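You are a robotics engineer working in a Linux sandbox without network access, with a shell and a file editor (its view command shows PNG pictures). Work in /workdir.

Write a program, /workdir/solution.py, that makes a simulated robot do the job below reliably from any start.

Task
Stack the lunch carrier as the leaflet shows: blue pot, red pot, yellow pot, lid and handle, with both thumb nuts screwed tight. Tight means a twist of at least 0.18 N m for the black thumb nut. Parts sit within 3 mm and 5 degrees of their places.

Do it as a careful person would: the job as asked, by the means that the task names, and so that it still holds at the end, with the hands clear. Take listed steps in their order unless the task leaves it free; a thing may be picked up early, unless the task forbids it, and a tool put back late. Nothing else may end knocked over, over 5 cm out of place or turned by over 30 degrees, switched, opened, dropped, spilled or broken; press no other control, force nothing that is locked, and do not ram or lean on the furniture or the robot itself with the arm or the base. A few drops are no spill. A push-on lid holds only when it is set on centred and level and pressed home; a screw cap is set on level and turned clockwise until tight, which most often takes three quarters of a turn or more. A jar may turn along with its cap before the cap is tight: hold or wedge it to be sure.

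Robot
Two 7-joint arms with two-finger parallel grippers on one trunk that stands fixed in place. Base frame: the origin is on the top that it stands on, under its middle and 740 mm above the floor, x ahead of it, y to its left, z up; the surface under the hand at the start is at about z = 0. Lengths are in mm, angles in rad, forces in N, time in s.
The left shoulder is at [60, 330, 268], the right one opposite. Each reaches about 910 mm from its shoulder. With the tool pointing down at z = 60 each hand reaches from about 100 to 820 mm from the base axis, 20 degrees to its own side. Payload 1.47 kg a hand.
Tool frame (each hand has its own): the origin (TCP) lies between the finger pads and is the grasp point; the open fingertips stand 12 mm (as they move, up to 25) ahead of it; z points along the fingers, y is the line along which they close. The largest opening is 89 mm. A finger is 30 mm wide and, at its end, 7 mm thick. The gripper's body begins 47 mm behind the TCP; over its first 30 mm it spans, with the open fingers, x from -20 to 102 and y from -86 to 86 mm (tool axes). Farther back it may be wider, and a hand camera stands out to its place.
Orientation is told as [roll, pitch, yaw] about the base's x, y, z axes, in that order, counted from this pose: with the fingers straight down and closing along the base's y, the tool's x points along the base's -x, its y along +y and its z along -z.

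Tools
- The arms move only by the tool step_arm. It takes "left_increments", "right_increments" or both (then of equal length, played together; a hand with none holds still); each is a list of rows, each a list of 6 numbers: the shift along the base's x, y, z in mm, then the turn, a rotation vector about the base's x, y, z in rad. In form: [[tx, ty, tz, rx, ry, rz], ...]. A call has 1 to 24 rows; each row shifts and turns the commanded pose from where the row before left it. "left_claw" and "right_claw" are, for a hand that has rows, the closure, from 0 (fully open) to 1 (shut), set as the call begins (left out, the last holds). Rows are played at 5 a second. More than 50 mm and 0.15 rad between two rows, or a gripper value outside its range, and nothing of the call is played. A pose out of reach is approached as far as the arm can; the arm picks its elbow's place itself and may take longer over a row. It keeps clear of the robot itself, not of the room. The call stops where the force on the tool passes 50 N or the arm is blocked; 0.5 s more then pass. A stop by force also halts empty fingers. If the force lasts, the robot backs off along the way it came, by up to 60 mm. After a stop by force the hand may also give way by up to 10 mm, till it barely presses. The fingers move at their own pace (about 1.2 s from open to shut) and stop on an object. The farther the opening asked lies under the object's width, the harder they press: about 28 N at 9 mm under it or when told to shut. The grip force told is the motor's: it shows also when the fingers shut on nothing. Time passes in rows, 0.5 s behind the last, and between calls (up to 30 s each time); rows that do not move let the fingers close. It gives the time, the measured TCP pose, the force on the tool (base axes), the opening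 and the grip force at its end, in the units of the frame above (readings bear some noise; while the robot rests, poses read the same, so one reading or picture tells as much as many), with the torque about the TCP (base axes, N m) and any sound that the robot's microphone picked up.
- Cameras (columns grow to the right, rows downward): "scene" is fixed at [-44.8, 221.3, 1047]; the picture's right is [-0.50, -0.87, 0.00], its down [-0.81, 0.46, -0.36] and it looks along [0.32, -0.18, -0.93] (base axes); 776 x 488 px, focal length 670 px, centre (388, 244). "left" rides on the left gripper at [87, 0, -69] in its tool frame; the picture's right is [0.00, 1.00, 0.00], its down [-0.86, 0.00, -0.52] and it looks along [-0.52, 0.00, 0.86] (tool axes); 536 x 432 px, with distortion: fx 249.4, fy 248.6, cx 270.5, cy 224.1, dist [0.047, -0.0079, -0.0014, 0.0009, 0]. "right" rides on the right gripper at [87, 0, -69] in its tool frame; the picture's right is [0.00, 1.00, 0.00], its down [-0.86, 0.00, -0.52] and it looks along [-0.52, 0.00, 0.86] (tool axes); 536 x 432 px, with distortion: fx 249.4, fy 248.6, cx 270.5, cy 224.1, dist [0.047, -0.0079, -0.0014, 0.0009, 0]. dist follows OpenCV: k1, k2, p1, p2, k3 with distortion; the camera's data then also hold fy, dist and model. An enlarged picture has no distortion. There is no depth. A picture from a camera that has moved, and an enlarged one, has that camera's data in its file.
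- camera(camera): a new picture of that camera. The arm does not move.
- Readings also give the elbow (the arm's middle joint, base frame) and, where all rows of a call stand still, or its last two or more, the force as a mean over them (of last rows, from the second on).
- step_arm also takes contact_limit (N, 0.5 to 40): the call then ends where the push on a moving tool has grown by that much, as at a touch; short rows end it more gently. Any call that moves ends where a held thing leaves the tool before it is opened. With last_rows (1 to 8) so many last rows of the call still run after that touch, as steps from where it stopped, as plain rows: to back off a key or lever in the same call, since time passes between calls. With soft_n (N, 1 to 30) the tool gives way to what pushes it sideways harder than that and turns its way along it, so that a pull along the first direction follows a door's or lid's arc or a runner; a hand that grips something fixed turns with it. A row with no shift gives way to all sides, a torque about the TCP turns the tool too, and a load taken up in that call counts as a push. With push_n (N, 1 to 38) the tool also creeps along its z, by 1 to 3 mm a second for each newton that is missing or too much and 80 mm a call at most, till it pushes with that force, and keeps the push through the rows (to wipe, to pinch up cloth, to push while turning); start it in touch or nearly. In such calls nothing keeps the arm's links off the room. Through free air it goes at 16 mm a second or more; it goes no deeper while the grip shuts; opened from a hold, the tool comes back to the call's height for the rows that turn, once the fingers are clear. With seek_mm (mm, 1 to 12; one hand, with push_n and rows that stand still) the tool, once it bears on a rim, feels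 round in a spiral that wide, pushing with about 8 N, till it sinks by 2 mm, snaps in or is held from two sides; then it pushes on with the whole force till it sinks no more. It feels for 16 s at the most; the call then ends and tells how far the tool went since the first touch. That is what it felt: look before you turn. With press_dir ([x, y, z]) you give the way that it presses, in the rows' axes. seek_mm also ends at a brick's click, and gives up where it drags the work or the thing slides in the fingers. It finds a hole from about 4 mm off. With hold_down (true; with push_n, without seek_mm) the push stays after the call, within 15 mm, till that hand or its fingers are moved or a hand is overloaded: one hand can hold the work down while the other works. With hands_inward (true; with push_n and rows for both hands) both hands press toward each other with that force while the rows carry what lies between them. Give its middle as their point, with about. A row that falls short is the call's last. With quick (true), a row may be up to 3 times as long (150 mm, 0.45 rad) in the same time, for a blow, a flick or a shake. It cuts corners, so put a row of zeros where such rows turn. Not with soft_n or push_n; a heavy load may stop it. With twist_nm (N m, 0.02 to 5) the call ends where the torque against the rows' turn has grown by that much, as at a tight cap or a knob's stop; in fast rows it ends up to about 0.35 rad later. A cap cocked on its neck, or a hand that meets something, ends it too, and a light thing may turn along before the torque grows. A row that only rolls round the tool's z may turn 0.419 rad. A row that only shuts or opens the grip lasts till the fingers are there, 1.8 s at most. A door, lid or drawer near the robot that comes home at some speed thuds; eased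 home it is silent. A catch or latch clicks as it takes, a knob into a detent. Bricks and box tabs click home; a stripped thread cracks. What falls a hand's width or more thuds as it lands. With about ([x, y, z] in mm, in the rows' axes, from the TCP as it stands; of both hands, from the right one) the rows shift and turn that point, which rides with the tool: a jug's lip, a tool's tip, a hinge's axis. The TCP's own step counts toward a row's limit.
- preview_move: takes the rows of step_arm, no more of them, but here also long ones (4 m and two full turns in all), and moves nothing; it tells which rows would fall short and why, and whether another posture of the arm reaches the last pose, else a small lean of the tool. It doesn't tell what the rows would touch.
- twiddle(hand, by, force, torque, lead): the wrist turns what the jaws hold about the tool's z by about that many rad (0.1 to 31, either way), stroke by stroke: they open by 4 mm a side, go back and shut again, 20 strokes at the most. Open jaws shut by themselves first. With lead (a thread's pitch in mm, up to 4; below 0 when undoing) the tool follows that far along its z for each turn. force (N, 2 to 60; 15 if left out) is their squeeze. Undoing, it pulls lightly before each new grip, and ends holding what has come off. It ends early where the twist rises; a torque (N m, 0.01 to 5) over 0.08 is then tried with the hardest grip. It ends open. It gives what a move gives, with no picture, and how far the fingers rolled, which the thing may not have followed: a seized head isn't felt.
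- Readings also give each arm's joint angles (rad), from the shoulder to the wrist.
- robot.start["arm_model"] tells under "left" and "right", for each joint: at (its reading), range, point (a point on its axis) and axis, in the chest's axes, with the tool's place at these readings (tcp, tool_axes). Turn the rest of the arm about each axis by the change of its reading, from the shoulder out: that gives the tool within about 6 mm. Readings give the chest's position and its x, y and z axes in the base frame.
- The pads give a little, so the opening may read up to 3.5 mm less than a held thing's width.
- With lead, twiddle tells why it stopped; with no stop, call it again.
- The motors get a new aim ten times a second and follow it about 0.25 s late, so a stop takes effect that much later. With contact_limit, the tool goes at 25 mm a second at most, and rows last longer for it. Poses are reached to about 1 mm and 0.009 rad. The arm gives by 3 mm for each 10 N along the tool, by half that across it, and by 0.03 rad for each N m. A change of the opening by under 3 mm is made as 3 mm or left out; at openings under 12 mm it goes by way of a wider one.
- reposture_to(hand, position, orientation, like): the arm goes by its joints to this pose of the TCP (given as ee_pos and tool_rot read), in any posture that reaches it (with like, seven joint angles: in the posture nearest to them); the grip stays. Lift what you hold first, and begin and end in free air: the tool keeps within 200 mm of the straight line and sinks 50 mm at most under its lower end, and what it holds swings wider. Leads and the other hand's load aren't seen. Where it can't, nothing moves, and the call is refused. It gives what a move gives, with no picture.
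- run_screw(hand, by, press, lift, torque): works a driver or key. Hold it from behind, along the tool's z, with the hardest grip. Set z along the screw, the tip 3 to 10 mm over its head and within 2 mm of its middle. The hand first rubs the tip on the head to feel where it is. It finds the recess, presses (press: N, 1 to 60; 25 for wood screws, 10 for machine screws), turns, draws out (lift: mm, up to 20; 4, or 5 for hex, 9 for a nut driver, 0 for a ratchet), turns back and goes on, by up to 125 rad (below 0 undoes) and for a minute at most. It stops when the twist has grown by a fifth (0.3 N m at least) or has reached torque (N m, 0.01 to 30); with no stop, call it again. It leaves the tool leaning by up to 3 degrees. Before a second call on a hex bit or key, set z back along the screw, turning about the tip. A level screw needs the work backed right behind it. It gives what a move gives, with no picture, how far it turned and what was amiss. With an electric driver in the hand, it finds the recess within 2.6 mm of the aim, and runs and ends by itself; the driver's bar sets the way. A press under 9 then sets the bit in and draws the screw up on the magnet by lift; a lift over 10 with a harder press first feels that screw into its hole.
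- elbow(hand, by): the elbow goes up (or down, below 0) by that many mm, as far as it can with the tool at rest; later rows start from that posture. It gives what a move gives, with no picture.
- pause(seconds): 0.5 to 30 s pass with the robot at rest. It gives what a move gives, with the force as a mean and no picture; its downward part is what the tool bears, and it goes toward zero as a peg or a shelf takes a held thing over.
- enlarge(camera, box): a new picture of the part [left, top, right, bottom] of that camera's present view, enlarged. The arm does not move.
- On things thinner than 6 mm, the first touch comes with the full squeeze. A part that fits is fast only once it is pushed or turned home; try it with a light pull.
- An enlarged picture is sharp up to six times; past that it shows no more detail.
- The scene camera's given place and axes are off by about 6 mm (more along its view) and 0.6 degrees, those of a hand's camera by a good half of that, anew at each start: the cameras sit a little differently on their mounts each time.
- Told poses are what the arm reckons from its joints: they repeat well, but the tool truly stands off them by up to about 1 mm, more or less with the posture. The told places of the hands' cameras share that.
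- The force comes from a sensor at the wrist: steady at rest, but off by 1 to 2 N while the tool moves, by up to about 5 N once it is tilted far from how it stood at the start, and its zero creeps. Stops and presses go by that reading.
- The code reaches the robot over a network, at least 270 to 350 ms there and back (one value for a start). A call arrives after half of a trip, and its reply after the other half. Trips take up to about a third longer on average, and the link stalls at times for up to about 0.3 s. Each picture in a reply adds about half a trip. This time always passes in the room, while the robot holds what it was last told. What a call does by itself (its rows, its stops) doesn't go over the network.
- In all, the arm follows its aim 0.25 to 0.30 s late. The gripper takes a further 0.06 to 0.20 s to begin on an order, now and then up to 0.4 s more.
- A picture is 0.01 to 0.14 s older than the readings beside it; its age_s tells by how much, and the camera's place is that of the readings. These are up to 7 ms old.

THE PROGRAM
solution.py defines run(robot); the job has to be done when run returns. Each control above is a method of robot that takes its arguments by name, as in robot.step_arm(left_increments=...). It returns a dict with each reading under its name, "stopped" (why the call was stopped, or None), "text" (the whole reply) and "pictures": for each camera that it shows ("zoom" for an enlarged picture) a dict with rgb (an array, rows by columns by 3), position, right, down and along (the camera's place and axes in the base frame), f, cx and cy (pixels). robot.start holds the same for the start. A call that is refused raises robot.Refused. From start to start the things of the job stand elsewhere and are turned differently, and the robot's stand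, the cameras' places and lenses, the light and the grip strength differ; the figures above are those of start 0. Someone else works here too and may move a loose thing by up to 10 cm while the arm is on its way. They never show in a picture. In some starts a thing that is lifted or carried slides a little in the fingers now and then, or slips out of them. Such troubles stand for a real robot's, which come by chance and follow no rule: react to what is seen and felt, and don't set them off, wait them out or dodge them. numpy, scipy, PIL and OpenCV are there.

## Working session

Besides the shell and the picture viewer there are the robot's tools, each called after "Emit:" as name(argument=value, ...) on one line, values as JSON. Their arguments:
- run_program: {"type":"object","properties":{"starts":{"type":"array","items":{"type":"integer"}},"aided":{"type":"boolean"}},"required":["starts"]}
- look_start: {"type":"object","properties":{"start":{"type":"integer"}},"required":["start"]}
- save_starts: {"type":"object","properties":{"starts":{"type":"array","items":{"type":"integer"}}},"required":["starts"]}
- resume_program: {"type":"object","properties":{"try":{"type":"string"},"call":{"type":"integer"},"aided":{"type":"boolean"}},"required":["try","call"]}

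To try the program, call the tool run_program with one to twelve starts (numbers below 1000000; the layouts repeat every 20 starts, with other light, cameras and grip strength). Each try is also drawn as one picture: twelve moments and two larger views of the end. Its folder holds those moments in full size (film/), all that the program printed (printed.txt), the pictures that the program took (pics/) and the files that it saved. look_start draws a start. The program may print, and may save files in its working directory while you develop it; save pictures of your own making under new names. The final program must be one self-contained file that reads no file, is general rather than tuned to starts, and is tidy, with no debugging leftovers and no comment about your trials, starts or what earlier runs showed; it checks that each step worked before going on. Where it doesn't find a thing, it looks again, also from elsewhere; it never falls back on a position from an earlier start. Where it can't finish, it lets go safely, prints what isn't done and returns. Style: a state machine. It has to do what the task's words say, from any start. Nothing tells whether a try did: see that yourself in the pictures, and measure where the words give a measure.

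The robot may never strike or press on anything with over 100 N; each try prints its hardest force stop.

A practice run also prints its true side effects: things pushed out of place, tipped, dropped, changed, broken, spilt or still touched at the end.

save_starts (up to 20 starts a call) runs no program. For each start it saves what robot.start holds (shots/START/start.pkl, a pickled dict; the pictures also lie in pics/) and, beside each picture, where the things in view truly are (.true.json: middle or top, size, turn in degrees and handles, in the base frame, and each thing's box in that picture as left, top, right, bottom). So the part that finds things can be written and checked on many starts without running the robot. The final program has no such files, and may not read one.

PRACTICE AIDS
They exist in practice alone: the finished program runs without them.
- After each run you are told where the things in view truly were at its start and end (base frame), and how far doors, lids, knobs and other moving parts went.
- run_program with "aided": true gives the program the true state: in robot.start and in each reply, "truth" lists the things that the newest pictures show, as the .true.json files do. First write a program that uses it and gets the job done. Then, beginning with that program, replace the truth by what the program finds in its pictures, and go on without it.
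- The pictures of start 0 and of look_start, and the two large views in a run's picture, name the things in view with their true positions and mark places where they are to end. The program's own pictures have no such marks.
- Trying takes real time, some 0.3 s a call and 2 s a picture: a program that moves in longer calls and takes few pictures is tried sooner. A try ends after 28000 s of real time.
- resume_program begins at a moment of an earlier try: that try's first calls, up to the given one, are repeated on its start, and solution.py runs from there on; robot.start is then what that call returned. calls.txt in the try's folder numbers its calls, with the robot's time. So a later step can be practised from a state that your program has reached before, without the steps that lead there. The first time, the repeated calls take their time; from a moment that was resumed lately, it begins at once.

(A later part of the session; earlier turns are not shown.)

```bash
cd /workdir && cat src/d_arm.py src/e_parts.py
```

```text
# ------------------------------------------------------------------------------------- arms

CAMERA_MOUNT = np.array([[0, -0.8557, -0.5174, 86.9], [1, 0, 0, 0], [0, -0.5174, 0.8557, -69.8], [0, 0, 0, 1]])
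WIDEST = 89.0
TRAVEL_HEIGHT = 300.0
STILL = [0.0] * 6
DOWN = [0, 0, -1]
EASY_POSTURE = [-0.5, -0.7, 0.0, 2.2, 0.0, 1.5, -2.0]


class Setback(Exception):
    """A step did not work out."""


def closure(opening):
    return float(np.clip(1 - opening / WIDEST, 0, 1))


def fingertip(opening):
    """How far the fingertips stand ahead of the TCP."""
    return float(np.interp(opening, [0, 25, 50, 70, WIDEST], [25, 24.5, 22, 18, 12]))


def behind(pose, distance):
    """The tool's pose so far back along its fingers."""
    return pose @ rigid(z=-distance)


def hand_points(opening):
    """Points on the outside of the fingers, the gripper's body and its camera."""
    half, tip = opening / 2, fingertip(opening)
    points = [(x, side * (half + out), z) for side in SIDES for x in (-13, -6, 0, 6, 13)
              for out, z in ((0, tip), (7, tip), (9, tip - 15), (22, tip - 32), (42, -47))]
    return np.array(points + [(x, y, -47) for x in (40, 70, 102) for y in (-25, 0, 25)])


def clearance(points, obstacles):
    """The least distance of points from obstacles, each a pose and its upright cylinders."""
    gaps = [np.inf]
    for pose, solids in obstacles:
        local, (x, y, radius, _, top) = apply(inverse(pose), points)[:, :, None], np.transpose(solids)
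        gaps.append(np.maximum(np.hypot(local[:, 0] - x, local[:, 1] - y) - radius, local[:, 2] - top).min())
    return min(gaps)


class Arm:
    """One arm with its gripper and its camera."""

    def __init__(self, robot, name):
        self.robot, self.name = robot, name
        self.side = 1 if name == "left" else -1
        model = robot.start["arm_model"][name]
        shoulder, elbow, wrist, flange = (np.array(model["point"][joint]) for joint in (0, 3, 4, 6))
        self.shoulder = shoulder + robot.start["chest position"]
        self.span = 0.97 * (length(elbow - shoulder) + length(wrist - elbow))
        fingers = (model["tcp"] - flange) / length(model["tcp"] - flange)
        self.wrist_back, self.wrist_aside = (model["tcp"] - wrist) @ fingers, length(np.cross(flange - wrist, fingers))
        lens = robot.start["pictures"][name]
        self.focal, self.centre = lens["f"], np.array([lens["cx"], lens["cy"]])
        self.frame_size = np.array(lens["rgb"].shape[1::-1])
        self.mount_error, self.camera_shift = np.eye(4), np.eye(4)
        self.calibrated = False
        self.take(robot.start)

    def take(self, reply):
        """Keep a reply's readings."""
        roll, pitch, yaw = reply[f"{self.name}_tool_rot"]
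        self.pose = rigid(*reply[f"{self.name}_ee_pos"], rz=yaw) @ rigid(ry=pitch) @ rigid(rx=roll) @ FINGERS_DOWN
        self.opening = reply[f"{self.name}_opening"]
        self.twist = reply[f"{self.name}_ft_torque"][2]
        _, _, self.swivel, _, _, _, self.wrist = reply[f"{self.name}_joint angles"]
        return reply

    def is_at(self, goal):
        error = increment(self.pose, goal)
        return length(error[:3]) < 4.5 and length(error[3:]) < 0.035

    def azimuth(self, pose):
        x, y, _ = pose[:3, 3] - self.shoulder
        return math.atan2(y, x)

    def distance(self, pose):
        return length(pose[:2, 3] - self.shoulder[:2])

    def stretch(self, pose):
        """By how much a pose lies beyond the arm's easy reach."""
        x, y, z = apply(inverse(behind(pose, self.wrist_back)), self.shoulder)
        return math.hypot(math.hypot(x, y) - self.wrist_aside, z) - self.span

    def drawn_in(self, pose):
        """The pose, brought toward the shoulder till it is in reach."""
        for _ in range(3):
            pose = rigid(*(self.shoulder - pose[:3, 3])[:2] * max(0.0, self.stretch(pose)) / self.distance(pose)) @ pose
        return pose

    def wrist_at(self, pose):
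        """About where the last joint stands at a pose; its range ends a little short of pi."""
        return wrap(self.side * (yaw_of(pose @ FINGERS_DOWN) - self.azimuth(pose)) - math.pi)

    def strain(self, pose):
        """A cost for a pose near the end of the wrist's range, near the shoulder or far from it."""
        wrist, cramp = abs(self.wrist_at(pose)), 205 - self.distance(behind(pose, self.wrist_back))
        return wrist + 100 * max(0.0, wrist - 2.5) + max(0.0, cramp) + 3 * max(0.0, self.stretch(pose))

    def rows(self, waypoints, step, swing=0.14):
        """Rows along straight lines, turning the way round that the wrist's range allows."""
        rows, start = [], self.pose
        wrist = self.wrist + wrap(self.wrist_at(start) - self.wrist)
        for goal in waypoints:
            ends = [pose @ FINGERS_DOWN for pose in (start, goal)]
            yaws = [yaw_of(pose) for pose in ends]
            leans = [numbers(rigid(rz=-yaw) @ pose)[3:] for yaw, pose in zip(yaws, ends)]
            turn, sweep = wrap(yaws[1] - yaws[0]), self.azimuth(goal) - self.azimuth(start)
            if abs(wrist + self.side * (turn - sweep)) > math.pi + 0.25 and abs(turn) > 0.3:
                turn -= math.copysign(math.tau, turn)
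            wrist += self.side * (turn - sweep)
            shift, lean = goal[:3, 3] - start[:3, 3], leans[1] - leans[0]
            count = math.ceil(max(length(shift) / step, math.hypot(turn, length(lean)) / swing, 1))
            poses = [rigid(*(start[:3, 3] + part * shift), rz=yaws[0] + part * turn)
                     @ rigid(0, 0, 0, *(leans[0] + part * lean)) for part in np.linspace(0, 1, count + 1)]
            rows += [increment(a, b).tolist() for a, b in zip(poses, poses[1:])]
            start = goal
        return rows

    def play(self, rows, opening=None, **options):
        """Play rows; tells whether they ran to their end."""
        if opening is not None:
            options[f"{self.name}_claw"] = closure(opening)
        for first in range(0, len(rows), 24):
            reply = self.robot.step_arm(**{f"{self.name}_increments": rows[first:first + 24]}, **options)
            if self.take(reply)["stopped"]:
                return False
        return True

    def move(self, *waypoints, step=45.0, opening=None, **options):
        """Go through the waypoints; tells whether the tool got to the last."""
        return self.play(self.rows(waypoints, step), opening, **options) and self.is_at(waypoints[-1])

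    def home_in(self, goal):
        """Go to a pose close by, making up for how far the tool lands beside it."""
        for _ in range(3):
            error = increment(self.pose, goal)
            if length(error[:2]) > 0.35 or length(error[3:]) > 0.006:
                self.move(goal, step=5)

    def reaches(self, *waypoints):
        rows = self.rows(waypoints, 150, 0.5)
        return "every row is in reach" in self.robot.preview_move(**{f"{self.name}_increments": rows})["text"]

    def roll(self, angle, rows, opening=None, **options):
        """Turn the upright tool clockwise, as seen from above, after setting the fingers."""
        turn = [0.0] * 5 + [-angle / rows]
        return self.play([STILL] * (opening is not None) + [turn] * rows, opening, **options)

    def route(self, goal, height=TRAVEL_HEIGHT):
        """Waypoints that lead to a pose over everything on the table."""
        return [self.drawn_in(at_height(pose, max(height, pose[2, 3]))) for pose in (self.pose, goal)] + [goal]

    def withdrawn(self):
        """The pose back along the fingers at which they are over everything on the table."""
        return self.drawn_in(behind(self.pose, max(0.0, 250 - self.pose[2, 3])))

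    def park(self):
        self.move(*self.route(tool_pose((300, self.side * 480, 340), self.side * 1.5)))

    def straighten(self, may_tip):
        """Undo a swing of the elbow, which would cut the reach short."""
        if abs(self.swivel) > 0.6:
            self.take(self.robot.elbow(hand=self.name, by=400))
        if abs(self.swivel) > 1.1 and may_tip:
            self.park()
            self.take(self.robot.reposture_to(hand=self.name, position=self.pose[:3, 3].tolist(), like=EASY_POSTURE,
                                              orientation=[0.0, 0.0, yaw_of(self.pose @ FINGERS_DOWN)]))

    def grip(self, opening):
        self.play([STILL], opening)

    def holds(self, width):
        return abs(self.opening - width) < 4

    def finger_solids(self):
        """The fingers as cylinders that block the camera's sight, with their pose."""
        half, tip = self.opening / 2, fingertip(self.opening)
        solids = [(x, side * (half + 5.5), 6.0, -20, tip + 2) for side in SIDES for x in (-12, -6, 0, 6, 12)]
        solids += [(x, side * (half + 13), 12.0, -45, 8) for side in SIDES for x in (-9, 0, 9)]
        solids += [(0, side * (half / 2 + y), 18.0, -60, -22) for side in SIDES for y in (28, 42)]
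        return self.pose, solids

    def camera(self):
        return self.pose @ CAMERA_MOUNT @ self.mount_error

    def viewpoint(self, target, yaw, pitch, distance):
        """The tool's pose from which the camera sees a point, just clear of the fingers."""
        sight = CAMERA_MOUNT[:3, 3] + distance * np.array([-0.40, 0, 0.917])
        return self.drawn_in(rigid(*target) @ tool_pose((0, 0, 0), yaw, pitch) @ rigid(*-sight))

    def picture(self, box):
        """A view of a part of the camera's field, placed in the frame that the arm moves in."""
        picture = self.robot.enlarge(camera=self.name, box=[int(edge) for edge in box])["pictures"]["zoom"]
        told = np.eye(4)
        axes = np.c_[picture["right"], picture["down"], picture["along"]]
        told[:3, :3], told[:3, 3] = Rotation.from_matrix(axes).as_matrix(), picture["position"]
        return View(picture, self.camera_shift @ told @ self.mount_error, [self.finger_solids()])

    def look(self, points, margin=12.0):
        """A view that just takes in these points and a margin round them."""
        local = apply(inverse(self.camera()), points)
        depth = np.maximum(local[:, 2:], 20.0)
        low, high = (self.centre + self.focal * (local[:, :2] + side * margin) / depth for side in (-1, 1))
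        low, high = np.clip(low.min(0), 0, self.frame_size), np.clip(high.max(0), 0, self.frame_size)
        half = self.frame_size / 2 * np.clip(((high - low) / self.frame_size).max(), 1 / 6, 1)
        middle = np.clip((low + high) / 2, half, self.frame_size - half)
        return self.picture(np.r_[middle - half, middle + half])


# ------------------------------------------------------------------------------------ parts

# A tool pose in the part's frame, the fingers' opening on their way to it, and what it is
# worse than the best.
Grasp = namedtuple("Grasp", "pose opening penalty")
# width: what the fingers read when they hold it. top: the height of what they hold it by.
# entry: the height at which a rod enters it.
Kind = namedtuple("Kind", "shape grasps width top entry")
# seat: its pose in the finished carrier. twist: what a nut has to bear, in N m.
Part = namedtuple("Part", "name kind seat twist", defaults=[0.0])

SNUG, TIGHT_ENOUGH, TIGHT = 0.12, 0.2, 0.26
HALF_TURNS = (0.0, math.pi)
ALL_ROUND = np.arange(30) * math.tau / 30


def nut_grasps():
    """Upright if it may be, leaning near the arm's base, off-centre near a rim.

    Those with no opening press on its top, to draw it out of a corner.
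    """
    grasps = []
    for yaw, lean in product(ALL_ROUND, (0, 0.3, -0.3, 0.5, -0.5)):
        for shift in (0, 4, -4):
            tips = tool_pose((0, 0, 3 + 11 * abs(lean)), yaw, lean) @ rigid(shift + 12 * lean)
            grasps.append(Grasp(behind(tips, 24.5), 36, 20 * abs(lean) + abs(shift)))
        tips = tool_pose((0, 0, NUT_HEIGHT), yaw, lean) @ rigid(11 * np.sign(lean))
        grasps.append(Grasp(behind(tips, fingertip(0)), 0, 20 * abs(lean) + 25))
    return grasps


POTS = Kind(POT, [Grasp(tool_pose((0, side * POT_WALL, 49.5), yaw), 24, 0) for side in SIDES for yaw in HALF_TURNS],
            width=6.8, top=POT_HEIGHT, entry=32.5)
LIDS = Kind(LID, [Grasp(tool_pose((0, 0, 42), yaw), 48, 0) for yaw in ALL_ROUND], width=26, top=31, entry=0)
HANDLES = Kind(HANDLE, [Grasp(tool_pose((0, 0, 63), yaw), 42, 0) for yaw in HALF_TURNS], width=17.5, top=63, entry=0)
NUTS = Kind(NUT, nut_grasps(), width=26.5, top=NUT_HEIGHT, entry=0)

# A nut that is tightened alone tips the stack, so the first is left snug till the second is tight.
PARTS = [Part("blue pot", POTS, rigid(z=6)), Part("red pot", POTS, rigid(z=46)), Part("yellow pot", POTS, rigid(z=86)),
         Part("lid", LIDS, rigid(z=124.5)), Part("handle", HANDLES, rigid(z=126)),
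         Part("nut", NUTS, rigid(ROD_X, 0, 162), SNUG), Part("nut", NUTS, rigid(-ROD_X, 0, 162), TIGHT),
         Part("nut", NUTS, rigid(ROD_X, 0, 162), TIGHT)]


def carrier_shape(parts):
    """The frame with these parts on it; it is first sought by the uppermost."""
    layers = [FRAME] + [part.kind.shape.raised(part.seat[2, 3]) for part in parts if part.kind is not NUTS]
    return Shape([layers[-1].top], [layers[-1].edges[len(layers[-1].top):]] + [layer.edges for layer in layers[-3:-1]],
                 sum((layer.posts for layer in layers), []), sum((layer.solids for layer in layers), []), turns=45)


def ring_colours(view, pose, radius, z):
    return view.colours(apply(pose, arc(0, z, radius, 40)[:, :3])) + 5


def brightness(view, pose, radius, z):
    return np.median(ring_colours(view, pose, radius, z).mean(1))


def name_of(shape, view, fit):
    """What a fitted shape is, going by its edges and its colours; None if it is nothing."""
    pose = fit.pose
    if shape is POT and fit.score > 0.38:
        red, green, blue = np.vstack([ring_colours(view, pose, 51, 38), ring_colours(view, pose, 52, 30)]).T
        shares = {"blue pot": 2 * np.mean(blue > red), "red pot": np.mean(green < 0.5 * red),
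                  "yellow pot": np.mean((green > 0.62 * red) & (blue < 0.55 * green))}
        return max(shares, key=shares.get)
    if shape is LID and fit.score > 0.5 and brightness(view, pose, 7, 31) < 0.75 * brightness(view, pose, 45, 8):
        return "lid"
    if shape is HANDLE and fit.score > 0.42:
        return "handle"
    if shape is NUT and fit.score > 0.38 and brightness(view, pose, 1, 15) < 0.9 * brightness(view, pose, 8, 15):
        return "nut"
    return None


def sightings(shape, view, foot, blockers=()):
    """Fits of a standing shape of which most is in the picture, the best first and none twice."""
    fits = [measure(shape, [view], pose, shape.standing(2.5), blockers, tries=1)
            for pose in candidates(shape, view, foot, 5)]
    kept = []
    for fit in sorted(fits, key=lambda fit: -fit.score):
        whole = len(shape.seen_from(apply(inverse(fit.pose), view.camera[:3, 3]))[0])
        if fit.shown > 0.65 * whole and all(apart(fit.pose, other.pose) > 20 for other in kept):
            kept.append(fit)
    return kept
```

```bash
cd /workdir && cat -n src/f_job.py | sed -n 1,290p
```

```text
     1	# -------------------------------------------------------------------------------------- job
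     2	
     3	Lookout = namedtuple("Lookout", "hand x y yaw")
     4	TRAY_LOOKOUT = Lookout("right", 380, -140, 0.0)
     5	LOOKOUTS = [Lookout("left", 370, 150, 0.0), Lookout("left", 350, 430, 0.3), TRAY_LOOKOUT, Lookout("right", 190, -170, 0.0)]
     6	SPARE_LOOKOUTS = [Lookout("right", 330, 40, 0.0), Lookout("right", 360, -380, -0.8),
     7	                  Lookout("left", 220, 130, 0.0), Lookout("left", 330, 600, 1.3)]
     8	SHARED_SPOTS = list(product((280, 310, 340), (-150, -110, -70)))
     9	WIDE_BOX = (70, 0, 466, 320)
    10	MOST_SETBACKS = 8
    11	LOBE = math.tau / 10
    12	STROKE, MOST_STROKES = 2 * LOBE, 70
    13	THREAD_PITCH = 1.0
    14	NUT_GRIP, NUT_CLEAR = 29.0, 37.0
    15	
    16	
    17	class Job:
    18	    """The state machine. Each state is a method that gives the next one, or None at the end."""
    19	
    20	    def __init__(self, robot):
    21	        self.robot = robot
    22	        self.arms = {name: Arm(robot, name) for name in ("left", "right")}
    23	        self.arm = self.arms["right"]
    24	        self.stacked = []
    25	        self.seen = {}
    26	        self.visits = Counter()
    27	        self.frame = None
    28	        self.place = self.grasp = self.held = self.seat = None
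    29	        self.setbacks = self.strokes = 0
    30	        self.failed_grasps = []
    31	        self.borne = 0.0
    32	
    33	    @property
    34	    def part(self):
    35	        return PARTS[len(self.stacked)]
    36	
    37	    @property
    38	    def kind(self):
    39	        return self.part.kind
    40	
    41	    def run(self):
    42	        state = self.search
    43	        while state:
    44	            try:
    45	                state = state()
    46	            except (Setback, self.robot.Refused) as trouble:
    47	                print(f"{self.part.name}: {trouble}")
    48	                state = self.retry(self.recover)
    49	
    50	    def retry(self, state):
    51	        """The state to try again from, unless this part has taken too many tries."""
    52	        self.setbacks += 1
    53	        if self.setbacks < MOST_SETBACKS:
    54	            return state
    55	        return self.give_up if self.setbacks < MOST_SETBACKS + 2 else None
    56	
    57	    # Moving
    58	
    59	    def go(self, *waypoints, **options):
    60	        if not self.arm.move(*waypoints, **options):
    61	            raise Setback("the hand did not get where it was to go")
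    62	
    63	    def use(self, arm):
    64	        if arm is not self.arm:
    65	            self.arm.park()
    66	            self.arm = arm
    67	        return arm
    68	
    69	    def let_go(self):
    70	        arm = self.arm
    71	        arm.grip(self.kind.width + 14)
    72	        self.held = None
    73	        arm.move(behind(arm.pose, 25), step=8)
    74	        arm.move(arm.withdrawn())
    75	
    76	    def set_down(self):
    77	        """Let the held part down on its place till it bears, and let go."""
    78	        arm, goal = self.arm, self.place @ inverse(self.held)
    79	        self.go(*arm.route(rigid(z=20) @ goal, 250 * (apart(goal, arm.pose) > 30)))
    80	        arm.move(rigid(z=-15) @ goal, step=1.5, contact_limit=2.5)
    81	        if arm.pose[2, 3] > goal[2, 3] + 8:
    82	            raise Setback("something is in the way of setting it down")
    83	        self.let_go()
    84	
    85	    # Looking
    86	
    87	    def view_from(self, lookout):
    88	        arm = self.use(self.arms[lookout.hand])
    89	        yaw = lookout.yaw + arm.side * 0.7 * (self.setbacks % 3)
    90	        arm.move(*arm.route(arm.viewpoint((lookout.x, lookout.y, 0), yaw, 0.35, 420)), opening=WIDEST)
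    91	        return arm.picture(WIDE_BOX)
    92	
    93	    def survey(self, lookout):
    94	        """Note what shows from a lookout; gives the poses of the loose parts by their names."""
    95	        view, found = self.view_from(lookout), {}
    96	        self.visits[lookout] += 1
    97	        for shape in {part.kind.shape for part in PARTS[len(self.stacked):]}:
    98	            for fit in sightings(shape, view, TRAY_FLOOR / 2 if shape is NUT else TRAY_FLOOR):
    99	                found.setdefault(name_of(shape, view, fit), []).append(fit.pose)
   100	        if self.frame is None:
   101	            self.sight_carrier(view)
   102	        if self.kind is NUTS and lookout is TRAY_LOOKOUT:
   103	            found["tray"] = [fit.pose for fit in sightings(TRAY, view, 0)[:1] if fit.score > 0.45]
   104	        self.seen.update({name: poses for name, poses in found.items() if name and poses})
   105	        return found
   106	
   107	    def sight_carrier(self, view):
   108	        fits = [fit for fit in sightings(carrier_shape(self.stacked), view, 0) if fit.score > 0.34]
   109	        if fits:
   110	            self.frame = fits[0].pose if self.frame is None else min(
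   111	                (fits[0].pose @ rigid(rz=yaw) for yaw in HALF_TURNS),
   112	                key=lambda pose: abs(wrap(yaw_of(pose) - yaw_of(self.frame))))
   113	        return bool(fits)
   114	
   115	    def measure_carrier(self, shape, views, off, blockers=(), guess=None):
   116	        """Fit the carrier, which stands on the table about so far from its last known place."""
   117	        guess = at_height(levelled(self.frame if guess is None else guess), 0.5)
   118	        return measure(shape, views, guess, FRAME.standing(off, 0.6), blockers)
   119	
   120	    def look_at(self, shape, pose, margin=12.0):
   121	        return self.arm.look(apply(pose, shape.edges[:, :3]), margin)
   122	
   123	    def past_load(self, view):
   124	        view.blockers.append((self.arm.pose @ self.held, self.kind.shape.solids))
   125	        return view
   126	
   127	    def measure_hold(self):
   128	        """Find how the part lies in the fingers; gives how far it has slid."""
   129	        arm, shape = self.arm, self.kind.shape
   130	        if not arm.holds(self.kind.width):
   131	            raise Setback("it has slipped out of the fingers")
   132	        guess = arm.pose @ self.held
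   133	        view = self.look_at(shape, guess, 8)
   134	        fit = measure(shape, [view], guess, shape.held())
   135	        if fit.score < 0.48:
   136	            fit = max(fit, measure(shape, [view], guess, 2.5 * shape.held(), tries=10), key=lambda fit: fit.score)
   137	        if fit.score < 0.35:
   138	            raise Setback("it does not show in the fingers")
   139	        self.held = inverse(arm.pose) @ fit.pose
   140	        return length(apply(fit.pose, shape.top[:, :3]) - apply(guess, shape.top[:, :3]), axis=1).max()
   141	
   142	    def holds_well(self):
   143	        """Whether the part is deep enough in the fingers, and about upright."""
   144	        grip = apply(self.held, [*self.grasp.pose[:2, 3] * (self.kind is POTS), self.kind.top])
   145	        return fingertip(self.arm.opening) - grip[2] > 6 and tilt_of(self.held) < 0.24
   146	
   147	    def is_seated(self, pose):
   148	        place = inverse(self.frame @ self.part.seat) @ pose
   149	        return length(place[:2, 3]) < 2.8 and abs(place[2, 3]) < 2.2 and tilt_of(place) < 0.05
   150	
   151	    def measure_nut(self, off):
   152	        """The pose of the nut on its rod, if it is so far from its last known place."""
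   153	        guess = levelled(self.place)
   154	        fit = measure(NUT, [self.look_at(NUT, guess)], guess, np.array([2, 2, off, 0.01, 0.01, 0.25]))
   155	        if fit.score < 0.42:
   156	            raise Setback("it is not on the rod")
   157	        return fit.pose
   158	
   159	    # Planning
   160	
   161	    def serves(self, arm):
   162	        """Whether a hand can bring the part over its seat."""
   163	        return arm.stretch(tool_pose(at_height(self.frame @ self.part.seat, ROD_TOP + 100)[:3, 3], 0)) < 0
   164	
   165	    def hands_for(self, place):
   166	        """Both hands: first one that can stack the part, else that on its side of the carrier."""
   167	        return sorted(self.arms.values(), key=lambda arm: (not self.serves(arm), arm.side * (self.frame - place)[1, 3]))
   168	
   169	    def obstacles(self):
   170	        things = [(self.frame, carrier_shape(self.stacked).solids)]
   171	        things += [(pose, TRAY_RIM) for pose in self.seen.get("tray", ())]
   172	        for name, shape in {part.name: part.kind.shape for part in PARTS[len(self.stacked):]}.items():
   173	            things += [(pose, shape.solids) for pose in self.seen.get(name, ()) if apart(pose, self.place) > 20]
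   174	        return things
   175	
   176	    def cost(self, pose, opening, obstacles):
   177	        """A pose is the better, the easier on the arm, the nearer to the robot and the clearer of things."""
   178	        points = apply(pose, hand_points(opening))
   179	        gap = clearance(points, obstacles)
   180	        return self.arm.strain(pose) + points[:, 0].max() / 25 + 3 * max(0.0, 6 - gap) ** 2
   181	
   182	    def best_seat(self, held):
   183	        """The cost and the seat, among those that differ by a turn, that suit a hold best."""
   184	        yaws, swings = ALL_ROUND if self.kind is LIDS else HALF_TURNS, [0.0]
   185	        if self.kind is NUTS:
   186	            yaws, swings = np.subtract(HALF_TURNS, yaw_of(inverse(held) @ FINGERS_DOWN)), [STROKE / 2, -STROKE / 2]
   187	        seats = [self.part.seat @ rigid(rz=yaw) for yaw in yaws]
   188	        costs = [max(self.cost(self.frame @ seat @ rigid(rz=swing) @ inverse(held), self.kind.width, [])
   189	                     for swing in swings) for seat in seats]
   190	        return min(costs), seats[np.argmin(costs)]
   191	
   192	    def best_grasp(self):
   193	        """The cheapest grasp that the arm can reach, unlike those that have failed; None if it reaches none."""
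   194	        arm, obstacles, grasps = self.arm, self.obstacles(), self.kind.grasps
   195	        goals = [self.place @ grasp.pose for grasp in grasps]
   196	        costs = np.array([grasp.penalty + self.cost(goal, grasp.opening, obstacles) for grasp, goal in zip(grasps, goals)])
   197	        if self.kind.shape in (POT, HANDLE):
   198	            costs += [self.best_seat(inverse(grasp.pose))[0] for grasp in grasps]
   199	        failed = [bad for bad in self.failed_grasps if apart(bad, self.place) < 25 + self.kind.shape.reach]
   200	        costs += [60 * len(failed) * (grasp.opening > 0) for grasp in grasps]
   201	        for _ in range(24):
   202	            unlike = [[length(increment(goal, bad) / (8, 8, 4, 0.15, 0.15, 0.4)) for bad in failed] for goal in goals]
   203	            best = np.argmin(costs + 150 * np.exp(-np.square(unlike)).sum(1))
   204	            if arm.reaches(*self.way_to(goals[best]), goals[best]):
   205	                return grasps[best]
   206	            failed.append(goals[best])
   207	        return None
   208	
   209	    def way_to(self, goal):
   210	        """Waypoints that end a little short of a grasp, along the fingers."""
   211	        high = self.arm.drawn_in(behind(goal, max(50.0, TRAVEL_HEIGHT - goal[2, 3])))
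   212	        return [*self.arm.route(high), behind(goal, 50)]
   213	
   214	    def over_seat(self, gap):
   215	        """The tool's pose that holds the part over its seat, so far short of the rods' tips."""
   216	        return self.frame @ at_height(self.seat, ROD_TOP + gap - self.kind.entry) @ inverse(self.held)
   217	
   218	    def beside_seat(self):
   219	        """Poses from which the carrier shows past the held part."""
   220	        high = self.over_seat(self.kind.entry + 95)
   221	        return [self.arm.drawn_in(high @ rigid(y=self.held[1, 3] + side * 55))
   222	                for side in SIDES if side * self.held[1, 3] > -20]
   223	
   224	    # States: fetching a part
   225	
   226	    def search(self):
   227	        """Look over the table till the carrier and the next part are found."""
   228	        if self.kind is NUTS and "tray" not in self.seen:
   229	            self.survey(TRAY_LOOKOUT)
   230	        name, known = self.part.name, self.seen.get(self.part.name)
   231	        order = sorted(LOOKOUTS, key=lambda lookout: apart(known[0], rigid(lookout.x, lookout.y))
   232	                       if known else self.visits[lookout])
   233	        for lookout in order + SPARE_LOOKOUTS:
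   234	            found = self.survey(lookout)
   235	            if found.get(name) and self.frame is not None:
   236	                places = sorted(found[name], key=lambda place: self.hands_for(place)[0].distance(place))
   237	                self.place = places[self.setbacks // 2 % len(places)]
   238	                return self.approach
   239	        raise Setback("it is not to be seen" if self.frame is not None else "the frame is not to be seen")
   240	
   241	    def calibrate(self):
   242	        """Learn how this hand's camera sits, from views all round the part."""
   243	        arm, shape, views, shifts = self.arm, self.kind.shape, [], []
   244	        for turn, pitch, distance in ((0.5, 0.4, 260), (1.7, -0.1, 200), (2.9, 0.4, 200), (4.2, 0.0, 260)):
   245	            yaw = arm.azimuth(self.place) + arm.side * turn
   246	            arm.move(arm.viewpoint(apply(self.place, shape.centre), yaw, pitch, distance))
   247	            views.append(self.look_at(shape, self.place, 20))
   248	            shifts.append((arm.camera() - views[-1].camera)[:3, 3])
   249	        pose, error = calibrate(shape, views, self.place)
   250	        for view in views:
   251	            view.camera = view.camera @ error
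   252	        if min(assess(shape, [view], pose).score for view in views) < 0.35:
   253	            raise Setback("it is not where it was")
   254	        arm.mount_error, arm.camera_shift, arm.calibrated = error, rigid(*np.mean(shifts, 0)), True
   255	        self.place = arm.camera_shift @ pose
   256	        return self.approach
   257	
   258	    def approach(self):
   259	        """Choose the hand and the grasp, go over the part and take a close look at it."""
   260	        shape = self.kind.shape
   261	        for arm in self.hands_for(self.place):
   262	            self.use(arm).straighten(may_tip=True)
   263	            self.grasp = self.best_grasp()
   264	            if self.grasp:
   265	                break
   266	        else:
   267	            raise Setback("it is out of reach")
   268	        if not arm.calibrated:
   269	            return self.calibrate
   270	        self.go(*self.way_to(self.place @ self.grasp.pose), opening=self.grasp.opening)
   271	        view = self.look_at(shape, self.place)
   272	        fit = measure(shape, [view], self.place, shape.standing(3) + tilt_of(self.place) * np.r_[0, 0, 0, 0.5, 0.5, 0])
   273	        if name_of(shape, view, fit) != self.part.name:
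   274	            raise Setback("it is not where it was")
   275	        if shape is NUT:
   276	            fit = fit._replace(pose=rigid(*fit.pose[:3, 3], rz=yaw_of(self.place)))
   277	        self.place = fit.pose
   278	        return self.pick if self.grasp.opening else self.slide
   279	
   280	    def slide(self):
   281	        """Press on a nut that the fingers can't get round, and draw it out into the open."""
   282	        arm, goal, obstacles = self.arm, self.place @ self.grasp.pose, self.obstacles()
   283	
   284	        def merit(shift):
   285	            path = np.vstack([apply(rigid(*part * shift) @ self.place, NUT.edges[:, :3]) for part in (0.3, 0.6, 1)])
   286	            return min(15, clearance(path, obstacles)) - length(path[-1, :2] - np.mean(SHARED_SPOTS, 0)) / 20
   287	
   288	        shift = max((apply(rigid(rz=yaw), (55, 0, 0)) for yaw in ALL_ROUND), key=merit)
   289	        self.go(rigid(z=12) @ goal)
   290	        arm.move(rigid(z=-6) @ goal, step=1.5, contact_limit=3)
```

```bash
cd /workdir && cat -n src/f_job.py | sed -n 290,560p; cat dev/build.sh; cat dev/debug.py
```

```text
   290	        arm.move(rigid(z=-6) @ goal, step=1.5, contact_limit=3)
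   291	        arm.move(rigid(*shift) @ arm.pose, step=4, push_n=4, press_dir=DOWN)
   292	        arm.move(rigid(z=20) @ arm.pose, step=8)
   293	        arm.move(arm.withdrawn())
   294	        self.seen["nut"], self.failed_grasps = [rigid(*shift) @ self.place], []
   295	        return self.retry(self.search)
   296	
   297	    def pick(self):
   298	        arm, goal = self.arm, self.place @ self.grasp.pose
   299	        self.failed_grasps.append(goal)
   300	        self.go(behind(goal, 28))
   301	        arm.move(goal, step=3, contact_limit=3)
   302	        if length(increment(arm.pose, goal)[:3]) > 3:
   303	            raise Setback("the fingers met something")
   304	        arm.grip(0)
   305	        if not arm.holds(self.kind.width):
   306	            raise Setback("the fingers missed it")
   307	        self.failed_grasps.pop()
   308	        self.held = inverse(arm.pose) @ self.place
   309	        self.go(rigid(z=15) @ goal, behind(rigid(z=15) @ goal, 20), step=8)
   310	        self.measure_hold()
   311	        if self.kind is NUTS:
   312	            self.go(arm.withdrawn())
   313	        return self.aim
   314	
   315	    def put_down(self):
   316	        """Set the part down to take it anew: where it was, or on a free spot that both hands reach."""
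   317	        arm, obstacles, spots = self.arm, self.obstacles(), [self.place]
   318	        if self.kind is NUTS or not self.serves(arm):
   319	            spots = [rigid(x, y, TRAY_FLOOR, rz=yaw) for x, y in SHARED_SPOTS for yaw in ALL_ROUND[::5]]
   320	            obstacles.append((self.place, self.kind.shape.solids))
   321	        outline = self.kind.shape.edges[:, :3] * (1, 1, 0)
   322	        self.place = min(spots, key=lambda spot: self.cost(spot @ inverse(self.held), self.kind.width, obstacles)
   323	                         + max(0.0, 45 - clearance(apply(spot, outline), obstacles)))
   324	        self.set_down()
   325	        self.seen[self.part.name] = [self.place]
   326	        return self.retry(self.approach)
   327	
   328	    # States: stacking it
   329	
   330	    def aim(self):
   331	        """Measure the rods and the held part with the same camera, and bring them into line."""
   332	        arm, views, carrier = self.arm, [], carrier_shape(self.stacked)
   333	        if not (self.serves(arm) and self.holds_well()):
   334	            return self.put_down
   335	        arm.straighten(may_tip=self.kind is NUTS)
   336	        self.seat = self.best_seat(self.held)[1]
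   337	        for pose in self.beside_seat():
   338	            self.go(*arm.route(pose, pose[2, 3]))
   339	            views.append(self.past_load(self.look_at(FRAME, self.frame, 15)))
   340	        if not arm.holds(self.kind.width):
   341	            raise Setback("it has slipped out of the fingers")
   342	        fit = self.measure_carrier(carrier, views, 5)
   343	        if min(assess(carrier, [view], fit.pose).score for view in views) < 0.3:
   344	            return self.seek_carrier
   345	        self.frame = fit.pose
   346	        self.go(*arm.route(self.over_seat(35), 0))
   347	        self.measure_hold()
   348	        views.append(self.past_load(self.look_at(FRAME, self.frame, 15)))
   349	        if assess(carrier, views[-1:], self.frame, tolerance=1.0).score < 0.2:
   350	            raise Setback("the carrier is not where it was")
   351	        shape, blockers = FRAME, [(self.frame @ part.seat, part.kind.shape.solids) for part in self.stacked]
   352	        if self.kind is LIDS:
   353	            shape, blockers = carrier, []
   354	        self.frame = self.measure_carrier(shape, views, 1.5, blockers).pose
   355	        for _ in range(3):
   356	            self.go(self.over_seat(8), step=10)
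   357	            if self.measure_hold() < 2 or self.kind.shape in (LID, NUT):
   358	                break
   359	        arm.home_in(self.over_seat(8))
   360	        return self.start_nut if self.kind is NUTS else self.lower if self.kind is LIDS else self.thread
   361	
   362	    def seek_carrier(self):
   363	        """Look round with a free hand for a carrier that has been moved."""
   364	        worker, (x, y) = self.arm, self.frame[:2, 3]
   365	        scout = next(arm for arm in self.arms.values() if (arm is worker) == (self.held is None))
   366	        for ahead, left in ((0, 0), (-70, 70), (-70, -70), (70, 0)):
   367	            if self.sight_carrier(self.view_from(Lookout(scout.name, x + ahead, y + left, 0.0))):
   368	                break
   369	        self.use(worker)
   370	        raise Setback("the carrier is not where it was")
   371	
   372	    def thread(self):
   373	        """Ease the part's two holes over the rods' tips."""
   374	        if not self.arm.move(self.over_seat(-6), step=1.5, contact_limit=3):
   375	            raise Setback("it met a rod's tip")
   376	        return self.lower
   377	
   378	    def lower(self):
   379	        """Let the part down till it bears, and see that it is in its seat."""
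   380	        arm = self.arm
   381	        for _ in range(4):
   382	            goal = self.frame @ self.seat @ inverse(self.held)
   383	            arm.move(at_height(goal, arm.pose[2, 3] + 1), step=2)
   384	            if arm.pose[2, 3] < goal[2, 3] + 12 or arm.move(rigid(z=10) @ goal, step=5, contact_limit=5):
   385	                arm.move(rigid(z=-6) @ goal, step=1.5, contact_limit=4)
   386	            self.measure_hold()
   387	            if self.is_seated(arm.pose @ self.held):
   388	                self.let_go()
   389	                return self.inspect
   390	        raise Setback("it does not go down into its seat")
   391	
   392	    def inspect(self):
   393	        """With the hand clear, see whether the part is in its seat."""
   394	        arm, shape = self.arm, self.kind.shape
   395	        guess = self.frame @ self.seat
   396	        arm.move(*arm.route(arm.viewpoint(apply(guess, shape.centre), yaw_of(arm.pose @ FINGERS_DOWN), 0.2,
   397	                                          340 - guess[2, 3]), 0), opening=WIDEST)
   398	        view = self.look_at(shape, guess, 20)
   399	        fit = measure(shape, [view], guess, shape.held())
   400	        if name_of(shape, view, fit) != self.part.name:
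   401	            raise Setback("it is not on the carrier")
   402	        if self.is_seated(fit.pose):
   403	            return self.advance
   404	        self.place = fit.pose
   405	        return self.retry(self.approach)
   406	
   407	    def advance(self):
   408	        self.stacked.append(self.part)
   409	        self.setbacks = self.strokes = 0
   410	        self.seat, self.failed_grasps, self.borne = None, [], 0.0
   411	        if len(self.stacked) == len(PARTS):
   412	            self.arm.park()
   413	            print("The carrier is stacked and both nuts are tight.")
   414	            return None
   415	        return self.inspect_nut if self.part is PARTS[-1] else self.search
   416	
   417	    # States: the nuts
   418	
   419	    def nut_is_on_rod(self):
   420	        nut = self.arm.pose @ self.held
   421	        return self.kind is NUTS and nut[2, 3] < ROD_TOP - 2.5 and apart(nut, self.frame @ self.part.seat) < 20
   422	
   423	    def start_nut(self):
   424	        """Slip the nut over the rod's tip, down to where its thread begins."""
   425	        arm = self.arm
   426	        for limit in (3, 7):
   427	            if (arm.pose @ self.held)[2, 3] > ROD_TOP - 5:
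   428	                arm.move(self.over_seat(-12), step=1.5, contact_limit=limit)
   429	        if (arm.pose @ self.held)[2, 3] > ROD_TOP - 1.5:
   430	            arm.play([STILL] * 3, push_n=5, seek_mm=3, press_dir=DOWN)
   431	        self.measure_hold()
   432	        if not self.nut_is_on_rod():
   433	            raise Setback("it did not go onto the rod")
   434	        self.held, self.place = None, levelled(arm.pose @ self.held)
   435	        arm.grip(NUT_CLEAR)
   436	        self.seat = self.part.seat @ rigid(rz=yaw_of(inverse(self.frame) @ arm.pose @ FINGERS_DOWN))
   437	        return self.screw
   438	
   439	    def round_nut(self, turn=0.0):
   440	        """The tool's pose round the nut on its rod, with the fingers either side of the handle."""
   441	        return tool_pose(apply(self.place, [0, 0, NUT_GRIP]), yaw_of(self.frame @ self.seat) + turn)
   442	
   443	    def follow_nut(self):
   444	        nut = self.measure_nut(3)
   445	        x, y = (nut if apart(nut, self.place) > 1.5 else self.place)[:2, 3]
   446	        self.place = rigid(x, y, nut[2, 3], rz=yaw_of(nut))
   447	        if self.strokes > MOST_STROKES:
   448	            raise Setback("it does not run down its thread")
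   449	
   450	    def screw(self):
   451	        """Run the nut down by one turn, or till it begins to bear."""
   452	        arm = self.arm
   453	        self.follow_nut()
   454	        self.go(self.round_nut(STROKE / 2), step=3)
   455	        for _ in range(round(math.tau / STROKE)):
   456	            self.strokes += 1
   457	            if not arm.roll(STROKE, 5, opening=0, twist_nm=0.15):
   458	                arm.grip(NUT_CLEAR)
   459	                return self.tighten
   460	            arm.roll(-STROKE, 3, opening=NUT_CLEAR)
   461	        self.place = rigid(z=-THREAD_PITCH) @ self.place
   462	        return self.screw
   463	
   464	    def tighten(self):
   465	        """Take the nut between its lobes and turn on, in steps that shrink as the twist grows."""
   466	        arm, goal = self.arm, self.part.twist
   467	        self.follow_nut()
   468	        self.strokes += 1
   469	        swing = (yaw_of(self.place) - yaw_of(self.frame @ self.seat)) % LOBE
   470	        self.go(self.round_nut(swing), step=3)
   471	        rest, twists, strained, step = arm.twist, [0.0] * 5, 0.0, 0.02
   472	        arm.grip(0)
   473	        while np.median(twists) < goal and strained < 0.3:
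   474	            if swing < -STROKE / 2:
   475	                arm.grip(NUT_CLEAR)
   476	                return self.tighten if np.median(twists) > SNUG / 2 else self.screw
   477	            arm.roll(step, 2)
   478	            twists = twists[1:] + [arm.twist - rest]
   479	            swing, strained = swing - step, strained + step * (twists[-1] > TIGHT_ENOUGH)
   480	            step = float(np.interp(twists[-1] - goal, [-0.16, -0.06, 0, 0.04], [0.15, 0.1, 0.05, 0.015]))
   481	        self.borne = np.median(twists)
   482	        self.let_go()
   483	        return self.inspect_nut
   484	
   485	    def inspect_nut(self):
   486	        """With the hand clear, see how the nut sits and if the carrier has turned along with it."""
   487	        self.place = self.frame @ self.part.seat
   488	        arm = self.use(self.arm if self.serves(self.arm) else self.hands_for(self.place)[0])
   489	        self.seat = self.best_seat(inverse(tool_pose((0, 0, NUT_GRIP), 0)))[1]
   490	        self.go(*arm.route(arm.drawn_in(behind(self.round_nut(), 90)), 250), opening=WIDEST)
   491	        carrier = carrier_shape(self.stacked)
   492	        view = self.look_at(carrier, self.frame, 25)
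   493	        guesses = [self.place @ rigid(rz=-turn) @ inverse(self.part.seat) for turn in np.arange(0, 0.5, 0.03)]
   494	        guess = max(guesses, key=lambda pose: assess(carrier, [view], pose, tolerance=1.5).score)
   495	        fit = self.measure_carrier(carrier, [view], 5, guess=guess)
   496	        if fit.score < 0.3:
   497	            return self.seek_carrier
   498	        turned_along = wrap(yaw_of(self.frame) - yaw_of(fit.pose)) > 0.15
   499	        self.frame = fit.pose
   500	        self.place = self.frame @ self.part.seat @ rigid(z=3)
   501	        self.place = self.measure_nut(4)
   502	        if self.borne < min(self.part.twist, TIGHT_ENOUGH if turned_along else TIGHT):
   503	            return self.take_nut
   504	        if self.place[2, 3] > self.part.seat[2, 3] + 3:
   505	            raise Setback("it is stuck above the handle")
   506	        return self.advance
   507	
   508	    def take_nut(self):
   509	        """Bring the open fingers down round the nut on its rod."""
   510	        self.go(behind(self.round_nut(), 22), opening=NUT_CLEAR)
   511	        self.place = self.measure_nut(2)
   512	        self.arm.home_in(behind(self.round_nut(), 22))
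   513	        self.go(self.round_nut(), step=3, contact_limit=3)
   514	        return self.tighten
   515	
   516	    # States: after a setback
   517	
   518	    def recover(self):
   519	        """Lift what is still held and aim it anew; else let go and see where the part is."""
   520	        arm = self.arm
   521	        if self.held is not None and arm.holds(self.kind.width) and not self.nut_is_on_rod():
   522	            arm.move(arm.drawn_in(at_height(arm.pose, max(arm.pose[2, 3], 270))), step=8)
   523	            self.measure_hold()
   524	            return self.aim
   525	        self.let_go()
   526	        arm.straighten(may_tip=True)
   527	        self.borne = 0.0
   528	        return self.search if self.seat is None else self.inspect_once
   529	
   530	    def inspect_once(self):
   531	        """See whether the part is on the carrier; if not, it has to be sought again."""
   532	        try:
   533	            return self.inspect_nut() if self.kind is NUTS else self.inspect()
   534	        except Setback:
   535	            return self.search
   536	
   537	    def give_up(self):
   538	        """Set down what is held, clear the hands and tell what is left to do."""
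   539	        print("Not done:", ", ".join(part.name for part in PARTS[len(self.stacked):]))
   540	        if self.held is not None and self.arm.holds(self.kind.width):
   541	            self.set_down()
   542	        else:
   543	            self.let_go()
   544	        self.arm.park()
   545	        return None
   546	
   547	
   548	def run(robot):
   549	    Job(robot).run()
#!/bin/bash
# build.sh [extra files...]  -> solution.py ; no args = clean
cd /workdir; cat src/[a-z]_*.py > dev/lib.py; cat dev/lib.py "$@" > solution.py; python -m py_compile solution.py


# ---- dev only
import pickle, os, builtins
def dp(*a): open('dbg.txt','a').write(' '.join(map(str,a))+'\n')
def print(*a): dp('>>',*a); builtins.print(*a)
import time; T0=time.time()
np.set_printoptions(precision=1, suppress=True, linewidth=200)
TRUTH, LAST, DBG = {}, {}, dict(n=0, draw=True, verbose=1, keep=('HANDLE','NUT'))
def _tr(name):
    key={'lid':'lid','handle':'handle','nut':'nut','frame':'frame'}.get(name,name.split()[0])
    return [t for t in TRUTH.get('now',[]) if key in t['name']]
def _ts(name): return ' '.join('%s/%d/t%s'%([int(c) for c in t['centre']],t['yaw'],t['tilt']) for t in _tr(name)).replace(', ',',')
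def _ps(p): return '-' if p is None else '%s/%.1f/t%.1f'%(p[:3,3],math.degrees(yaw_of(p)),math.degrees(tilt_of(p)))
_vi=View.__init__
def _vinit(self,picture,camera,blockers=()): _vi(self,picture,camera,blockers); self.pic=picture
View.__init__=_vinit
_measure=measure
def measure(shape,views,guess,spread,blockers=(),tries=4):
    fit=_measure(shape,views,guess,spread,blockers,tries)
    if tries>1:
        nm=[k for k in ('POT','LID','HANDLE','NUT','FRAME') if globals()[k] is shape]; nm=nm[0] if nm else 'carrier'
        DBG['n']+=1
        if DBG['verbose']>0: dp('   m%d %s %s sc %.2f n %d'%(DBG['n'],nm,_ps(fit.pose),fit.score,fit.shown),[round(float(assess(shape,[v],fit.pose,blockers).score),2) for v in views] if len(views)>1 else '',_ts(nm.lower()) if nm in('HANDLE','LID','NUT') and TRUTH else '')
        if nm in DBG.get('keep',()): pickle.dump(dict(views=[dict(pic=v.pic,cam=v.camera,block=v.blockers) for v in views],guess=guess,spread=spread,blockers=blockers,fit=tuple(fit),truth=TRUTH.get('now'),r={k:v for k,v in LAST.get('arm',{}).items() if k not in('pictures','truth')}),open('m%03d_%s.pkl'%(DBG['n'],nm),'wb'))
        if DBG['draw']:
            ims=[]
            for v in views:
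                im=np.clip(v.rgb,0,255).astype(np.uint8)[:,:,::-1].copy()
                for u,w in v.pixels(v.outline(shape,fit.pose,blockers)[1]): cv2.circle(im,(int(u*16),int(w*16)),14,(0,255,0),-1,cv2.LINE_AA,4)
                ims.append(im)
            cv2.imwrite('m%03d_%s.jpg'%(DBG['n'],nm),np.hstack(ims))
    return fit
def _wrap(robot):
    for meth in ('step_arm','enlarge','twiddle','pause','reposture_to','elbow'):
        def mk(f,meth):
            def g(**k):
                r=f(**k)
                if r.get('truth'): TRUTH['now']=r['truth']
                LAST['r']=r
                if meth!='enlarge':
                    h=k.get('hand') or ('left' if 'left_increments' in k else 'right')
                    open('log.txt','a').write('%.1f %s %s n%d %s | %s %s F%s T%s op%.1f q3 %.2f q7 %.2f %s\n'%(r['t'],meth,h[0],len(k.get(h+'_increments',())),{a:(round(b,2) if isinstance(b,float) else b) for a,b in k.items() if 'incr' not in a},r[h+'_ee_pos'],r[h+'_tool_rot'],r[h+'_force'],r[h+'_ft_torque'],r[h+'_opening'],r[h+'_joint angles'][2],r[h+'_joint angles'][6],r['stopped'] or ''))
                    extra=set(r)-LAST.setdefault('keys',set(r))
                    extra={e for e in extra if not e.startswith(('stopped in','strokes','fingers rolled','truth','pictures')) and 'mean force' not in e and 'joints allow' not in e}
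                    if extra: dp('   extra',{e:r[e] for e in extra})
                    open('text.txt','a').write(r['text']+'\n\n')
                if meth=='step_arm': LAST.setdefault('tw',[]).append(r[('left' if 'left_increments' in k else 'right')+'_ft_torque'][2])
                if 't' in r: LAST['t']=r['t']; LAST['arm']=r
                if meth!='enlarge' and (r['stopped'] or meth=='twiddle'):
                    h=k.get('hand') or ('left' if 'left_increments' in k else 'right')
                    dp('   !',meth,str(r['stopped'])[:60],r[h+'_ee_pos'],r[h+'_force'],r[h+'_opening'])
                return r
            return g
        setattr(robot,meth,mk(getattr(robot,meth),meth))
_STATES=[k for k in ('search','calibrate','approach','pick','aim','thread','lower','release','screw','start_nut','tighten','inspect','put_down','seek_carrier','recover','finish','give_up','inspect_nut','slide','take_nut') if hasattr(Job,k)]
def _mk(name,f):
    def g(self,*a):
        if DBG['verbose']>=0: dp('%.0fs %s %s'%(LAST.get('t',0),name,PARTS[min(len(self.stacked),7)].name))
        keep=dict(stacked=len(self.stacked),seen=self.seen,frame=self.frame,place=self.place,held=self.held,grasp=self.grasp,seat=self.seat,hand=self.arm.name,arms={n:(m.mount_error,m.camera_shift,m.calibrated) for n,m in self.arms.items()})
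        keep['grasp']=self.grasp and tuple(self.grasp); pickle.dump(keep,open('state_%04d_%s.pkl'%(LAST.get('t',0),name),'wb'))
        LAST['tw']=[]
        try: return f(self,*a)
        finally:
            if name in('tighten','screw'): dp('   tw',' '.join('%d'%round(100*t) for t in LAST['tw']))
            if DBG['verbose']>0 and TRUTH and name in('aim','approach','inspect','inspect_nut'): dp('   true frame',_ts('frame'),'part',_ts(PARTS[min(len(self.stacked),7)].name))
    g.__name__=name
    return g
for k in _STATES: setattr(Job,k,_mk(k,getattr(Job,k)))
_mh=Job.measure_hold
def _mh2(self,*a):
    old=self.held; r=_mh(self,*a); d=increment(old,self.held)
    if DBG['verbose']>0 or length(d[:3])>1.5: dp('   slid',d*[1,1,1,57.3,57.3,57.3],'held',self.held[:3,3],'open',self.arm.opening)
    return r
Job.measure_hold=_mh2
def resumed(robot,folder,t):
    import glob
    start=pickle.load(open('/workdir/runs/%s/start.pkl'%folder,'rb')); now=robot.start
    robot.start={**start,**{k:v for k,v in now.items() if k.startswith(('left_','right_'))}}
    _wrap(robot); job=Job(robot); restore(job,sorted(glob.glob('/workdir/runs/%s/state_%04d_*.pkl'%(folder,t)))[0]); return job
def restore(job,path):
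    k=pickle.load(open(path,'rb')); job.stacked=PARTS[:k['stacked']]; job.arm=job.arms[k['hand']]
    for n in('seen','frame','place','held','grasp','seat'): setattr(job,n,k.get(n))
    job.grasp=job.grasp and Grasp(*job.grasp)
    for n,(a,b,c) in k['arms'].items(): m=job.arms[n]; m.mount_error,m.camera_shift,m.calibrated=a,b,c
_run=run
def run(robot):
    pickle.dump(robot.start,open('start.pkl','wb')); _wrap(robot); _run(robot); dp('real %.0f s, cpu %.0f s'%(time.time()-T0,time.process_time()))
```

```bash
cd /workdir && awk '/^9[0-9][0-9]s|^10[0-9][0-9]s/{p=1} p' runs/022_start49/dbg.txt | cut -c1-220 | tail -70
```

```text
   extra {'stops so far': '1, the hardest at 104 N'}
   extra {'stops so far': '1, the hardest at 104 N'}
   extra {'stops so far': '1, the hardest at 104 N'}
   extra {'stops so far': '1, the hardest at 104 N'}
   tw 1 5 28 23 25 18 7 32 31 1 1 1
1019s inspect_nut nut
   extra {'stops so far': '1, the hardest at 104 N'}
   m92 carrier [339.  107.6  -0.2]/0.7/t0.5 sc 0.46 n 252  
   m93 NUT [264.1 105.1 162.6]/13.5/t1.3 sc 0.71 n 120  [263,105,170]/-166/t0 [411,104,169]/135/t0
   true frame [337,105,88]/179/t0 part [263,105,170]/-166/t0 [411,104,169]/135/t0
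1021s take_nut nut
   extra {'stops so far': '1, the hardest at 104 N'}
   m94 NUT [263.9 105.1 162.5]/13.5/t0.1 sc 0.70 n 122  [263,105,170]/-166/t0 [411,104,169]/135/t0
   extra {'stops so far': '1, the hardest at 104 N'}
   extra {'stops so far': '1, the hardest at 104 N'}
   extra {'stops so far': '1, the hardest at 104 N'}
   extra {'stops so far': '1, the hardest at 104 N'}
1033s tighten nut
   m95 NUT [264.1 105.2 162.6]/13.6/t0.1 sc 0.70 n 123  [263,105,170]/-166/t0 [411,104,169]/135/t0
   extra {'stops so far': '1, the hardest at 104 N'}
   extra {'stops so far': '1, the hardest at 104 N'}
   extra {'stops so far': '1, the hardest at 104 N'}
   extra {'stops so far': '1, the hardest at 104 N'}
   extra {'stops so far': '1, the hardest at 104 N'}
   extra {'stops so far': '1, the hardest at 104 N'}
   extra {'stops so far': '1, the hardest at 104 N'}
   extra {'stops so far': '1, the hardest at 104 N'}
   extra {'stops so far': '1, the hardest at 104 N'}
   extra {'stops so far': '1, the hardest at 104 N'}
   extra {'stops so far': '1, the hardest at 104 N'}
   extra {'stops so far': '1, the hardest at 104 N'}
   extra {'stops so far': '1, the hardest at 104 N'}
   tw 1 1 26 26 21 14 12 32 31 29 1 1 2
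1052s inspect_nut nut
   extra {'stops so far': '1, the hardest at 104 N'}
   m96 carrier [342.3 102.4  -0.2]/-5.2/t0.1 sc 0.46 n 213  
   m97 NUT [268.1 108.1 162.7]/6.5/t1.4 sc 0.71 n 120  [267,108,170]/-174/t0 [414,92,169]/129/t0
   true frame [340,100,88]/173/t0 part [267,108,170]/-174/t0 [414,92,169]/129/t0
1054s inspect_nut nut
   extra {'stops so far': '1, the hardest at 104 N'}
   m98 carrier [342.2 101.7  -0.7]/-7.9/t0.0 sc 0.33 n 460  
   m99 NUT [415.4  91.  162.9]/-15.5/t0.1 sc 0.74 n 120  [267,108,170]/-174/t0 [414,92,169]/129/t0
   true frame [340,100,88]/173/t0 part [267,108,170]/-174/t0 [414,92,169]/129/t0
1060s take_nut nut
   extra {'stops so far': '1, the hardest at 104 N'}
   m100 NUT [415.   91.  162.6]/-15.5/t0.1 sc 0.70 n 122  [267,108,170]/-174/t0 [414,92,169]/129/t0
   extra {'stops so far': '1, the hardest at 104 N'}
   extra {'stops so far': '1, the hardest at 104 N'}
   extra {'stops so far': '1, the hardest at 104 N'}
   extra {'stops so far': '1, the hardest at 104 N'}
1072s tighten nut
   m101 NUT [414.9  90.9 162.4]/-15.4/t0.0 sc 0.71 n 123  [267,108,170]/-174/t0 [414,92,169]/129/t0
   extra {'stops so far': '1, the hardest at 104 N'}
   extra {'stops so far': '1, the hardest at 104 N'}
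   extra {'stops so far': '1, the hardest at 104 N'}
   extra {'stops so far': '1, the hardest at 104 N'}
   extra {'stops so far': '1, the hardest at 104 N'}
   extra {'stops so far': '1, the hardest at 104 N'}
   extra {'stops so far': '1, the hardest at 104 N'}
   extra {'stops so far': '1, the hardest at 104 N'}
   extra {'stops so far': '1, the hardest at 104 N'}
   tw 1 -8 -1 33 30 33 1 1 1
1086s inspect_nut nut
   extra {'stops so far': '1, the hardest at 104 N'}
   m102 carrier [339.8 106.5  -0.8]/-15.3/t0.1 sc 0.32 n 472  
   m103 NUT [411.6  89.1 162.9]/-20.7/t0.1 sc 0.74 n 120  [265,119,170]/-179/t0 [410,89,169]/123/t0
   true frame [338,104,88]/168/t0 part [265,119,170]/-179/t0 [410,89,169]/123/t0
   extra {'stops so far': '1, the hardest at 104 N'}
>> The carrier is stacked and both nuts are tight.
real 1854 s, cpu 116 s
```

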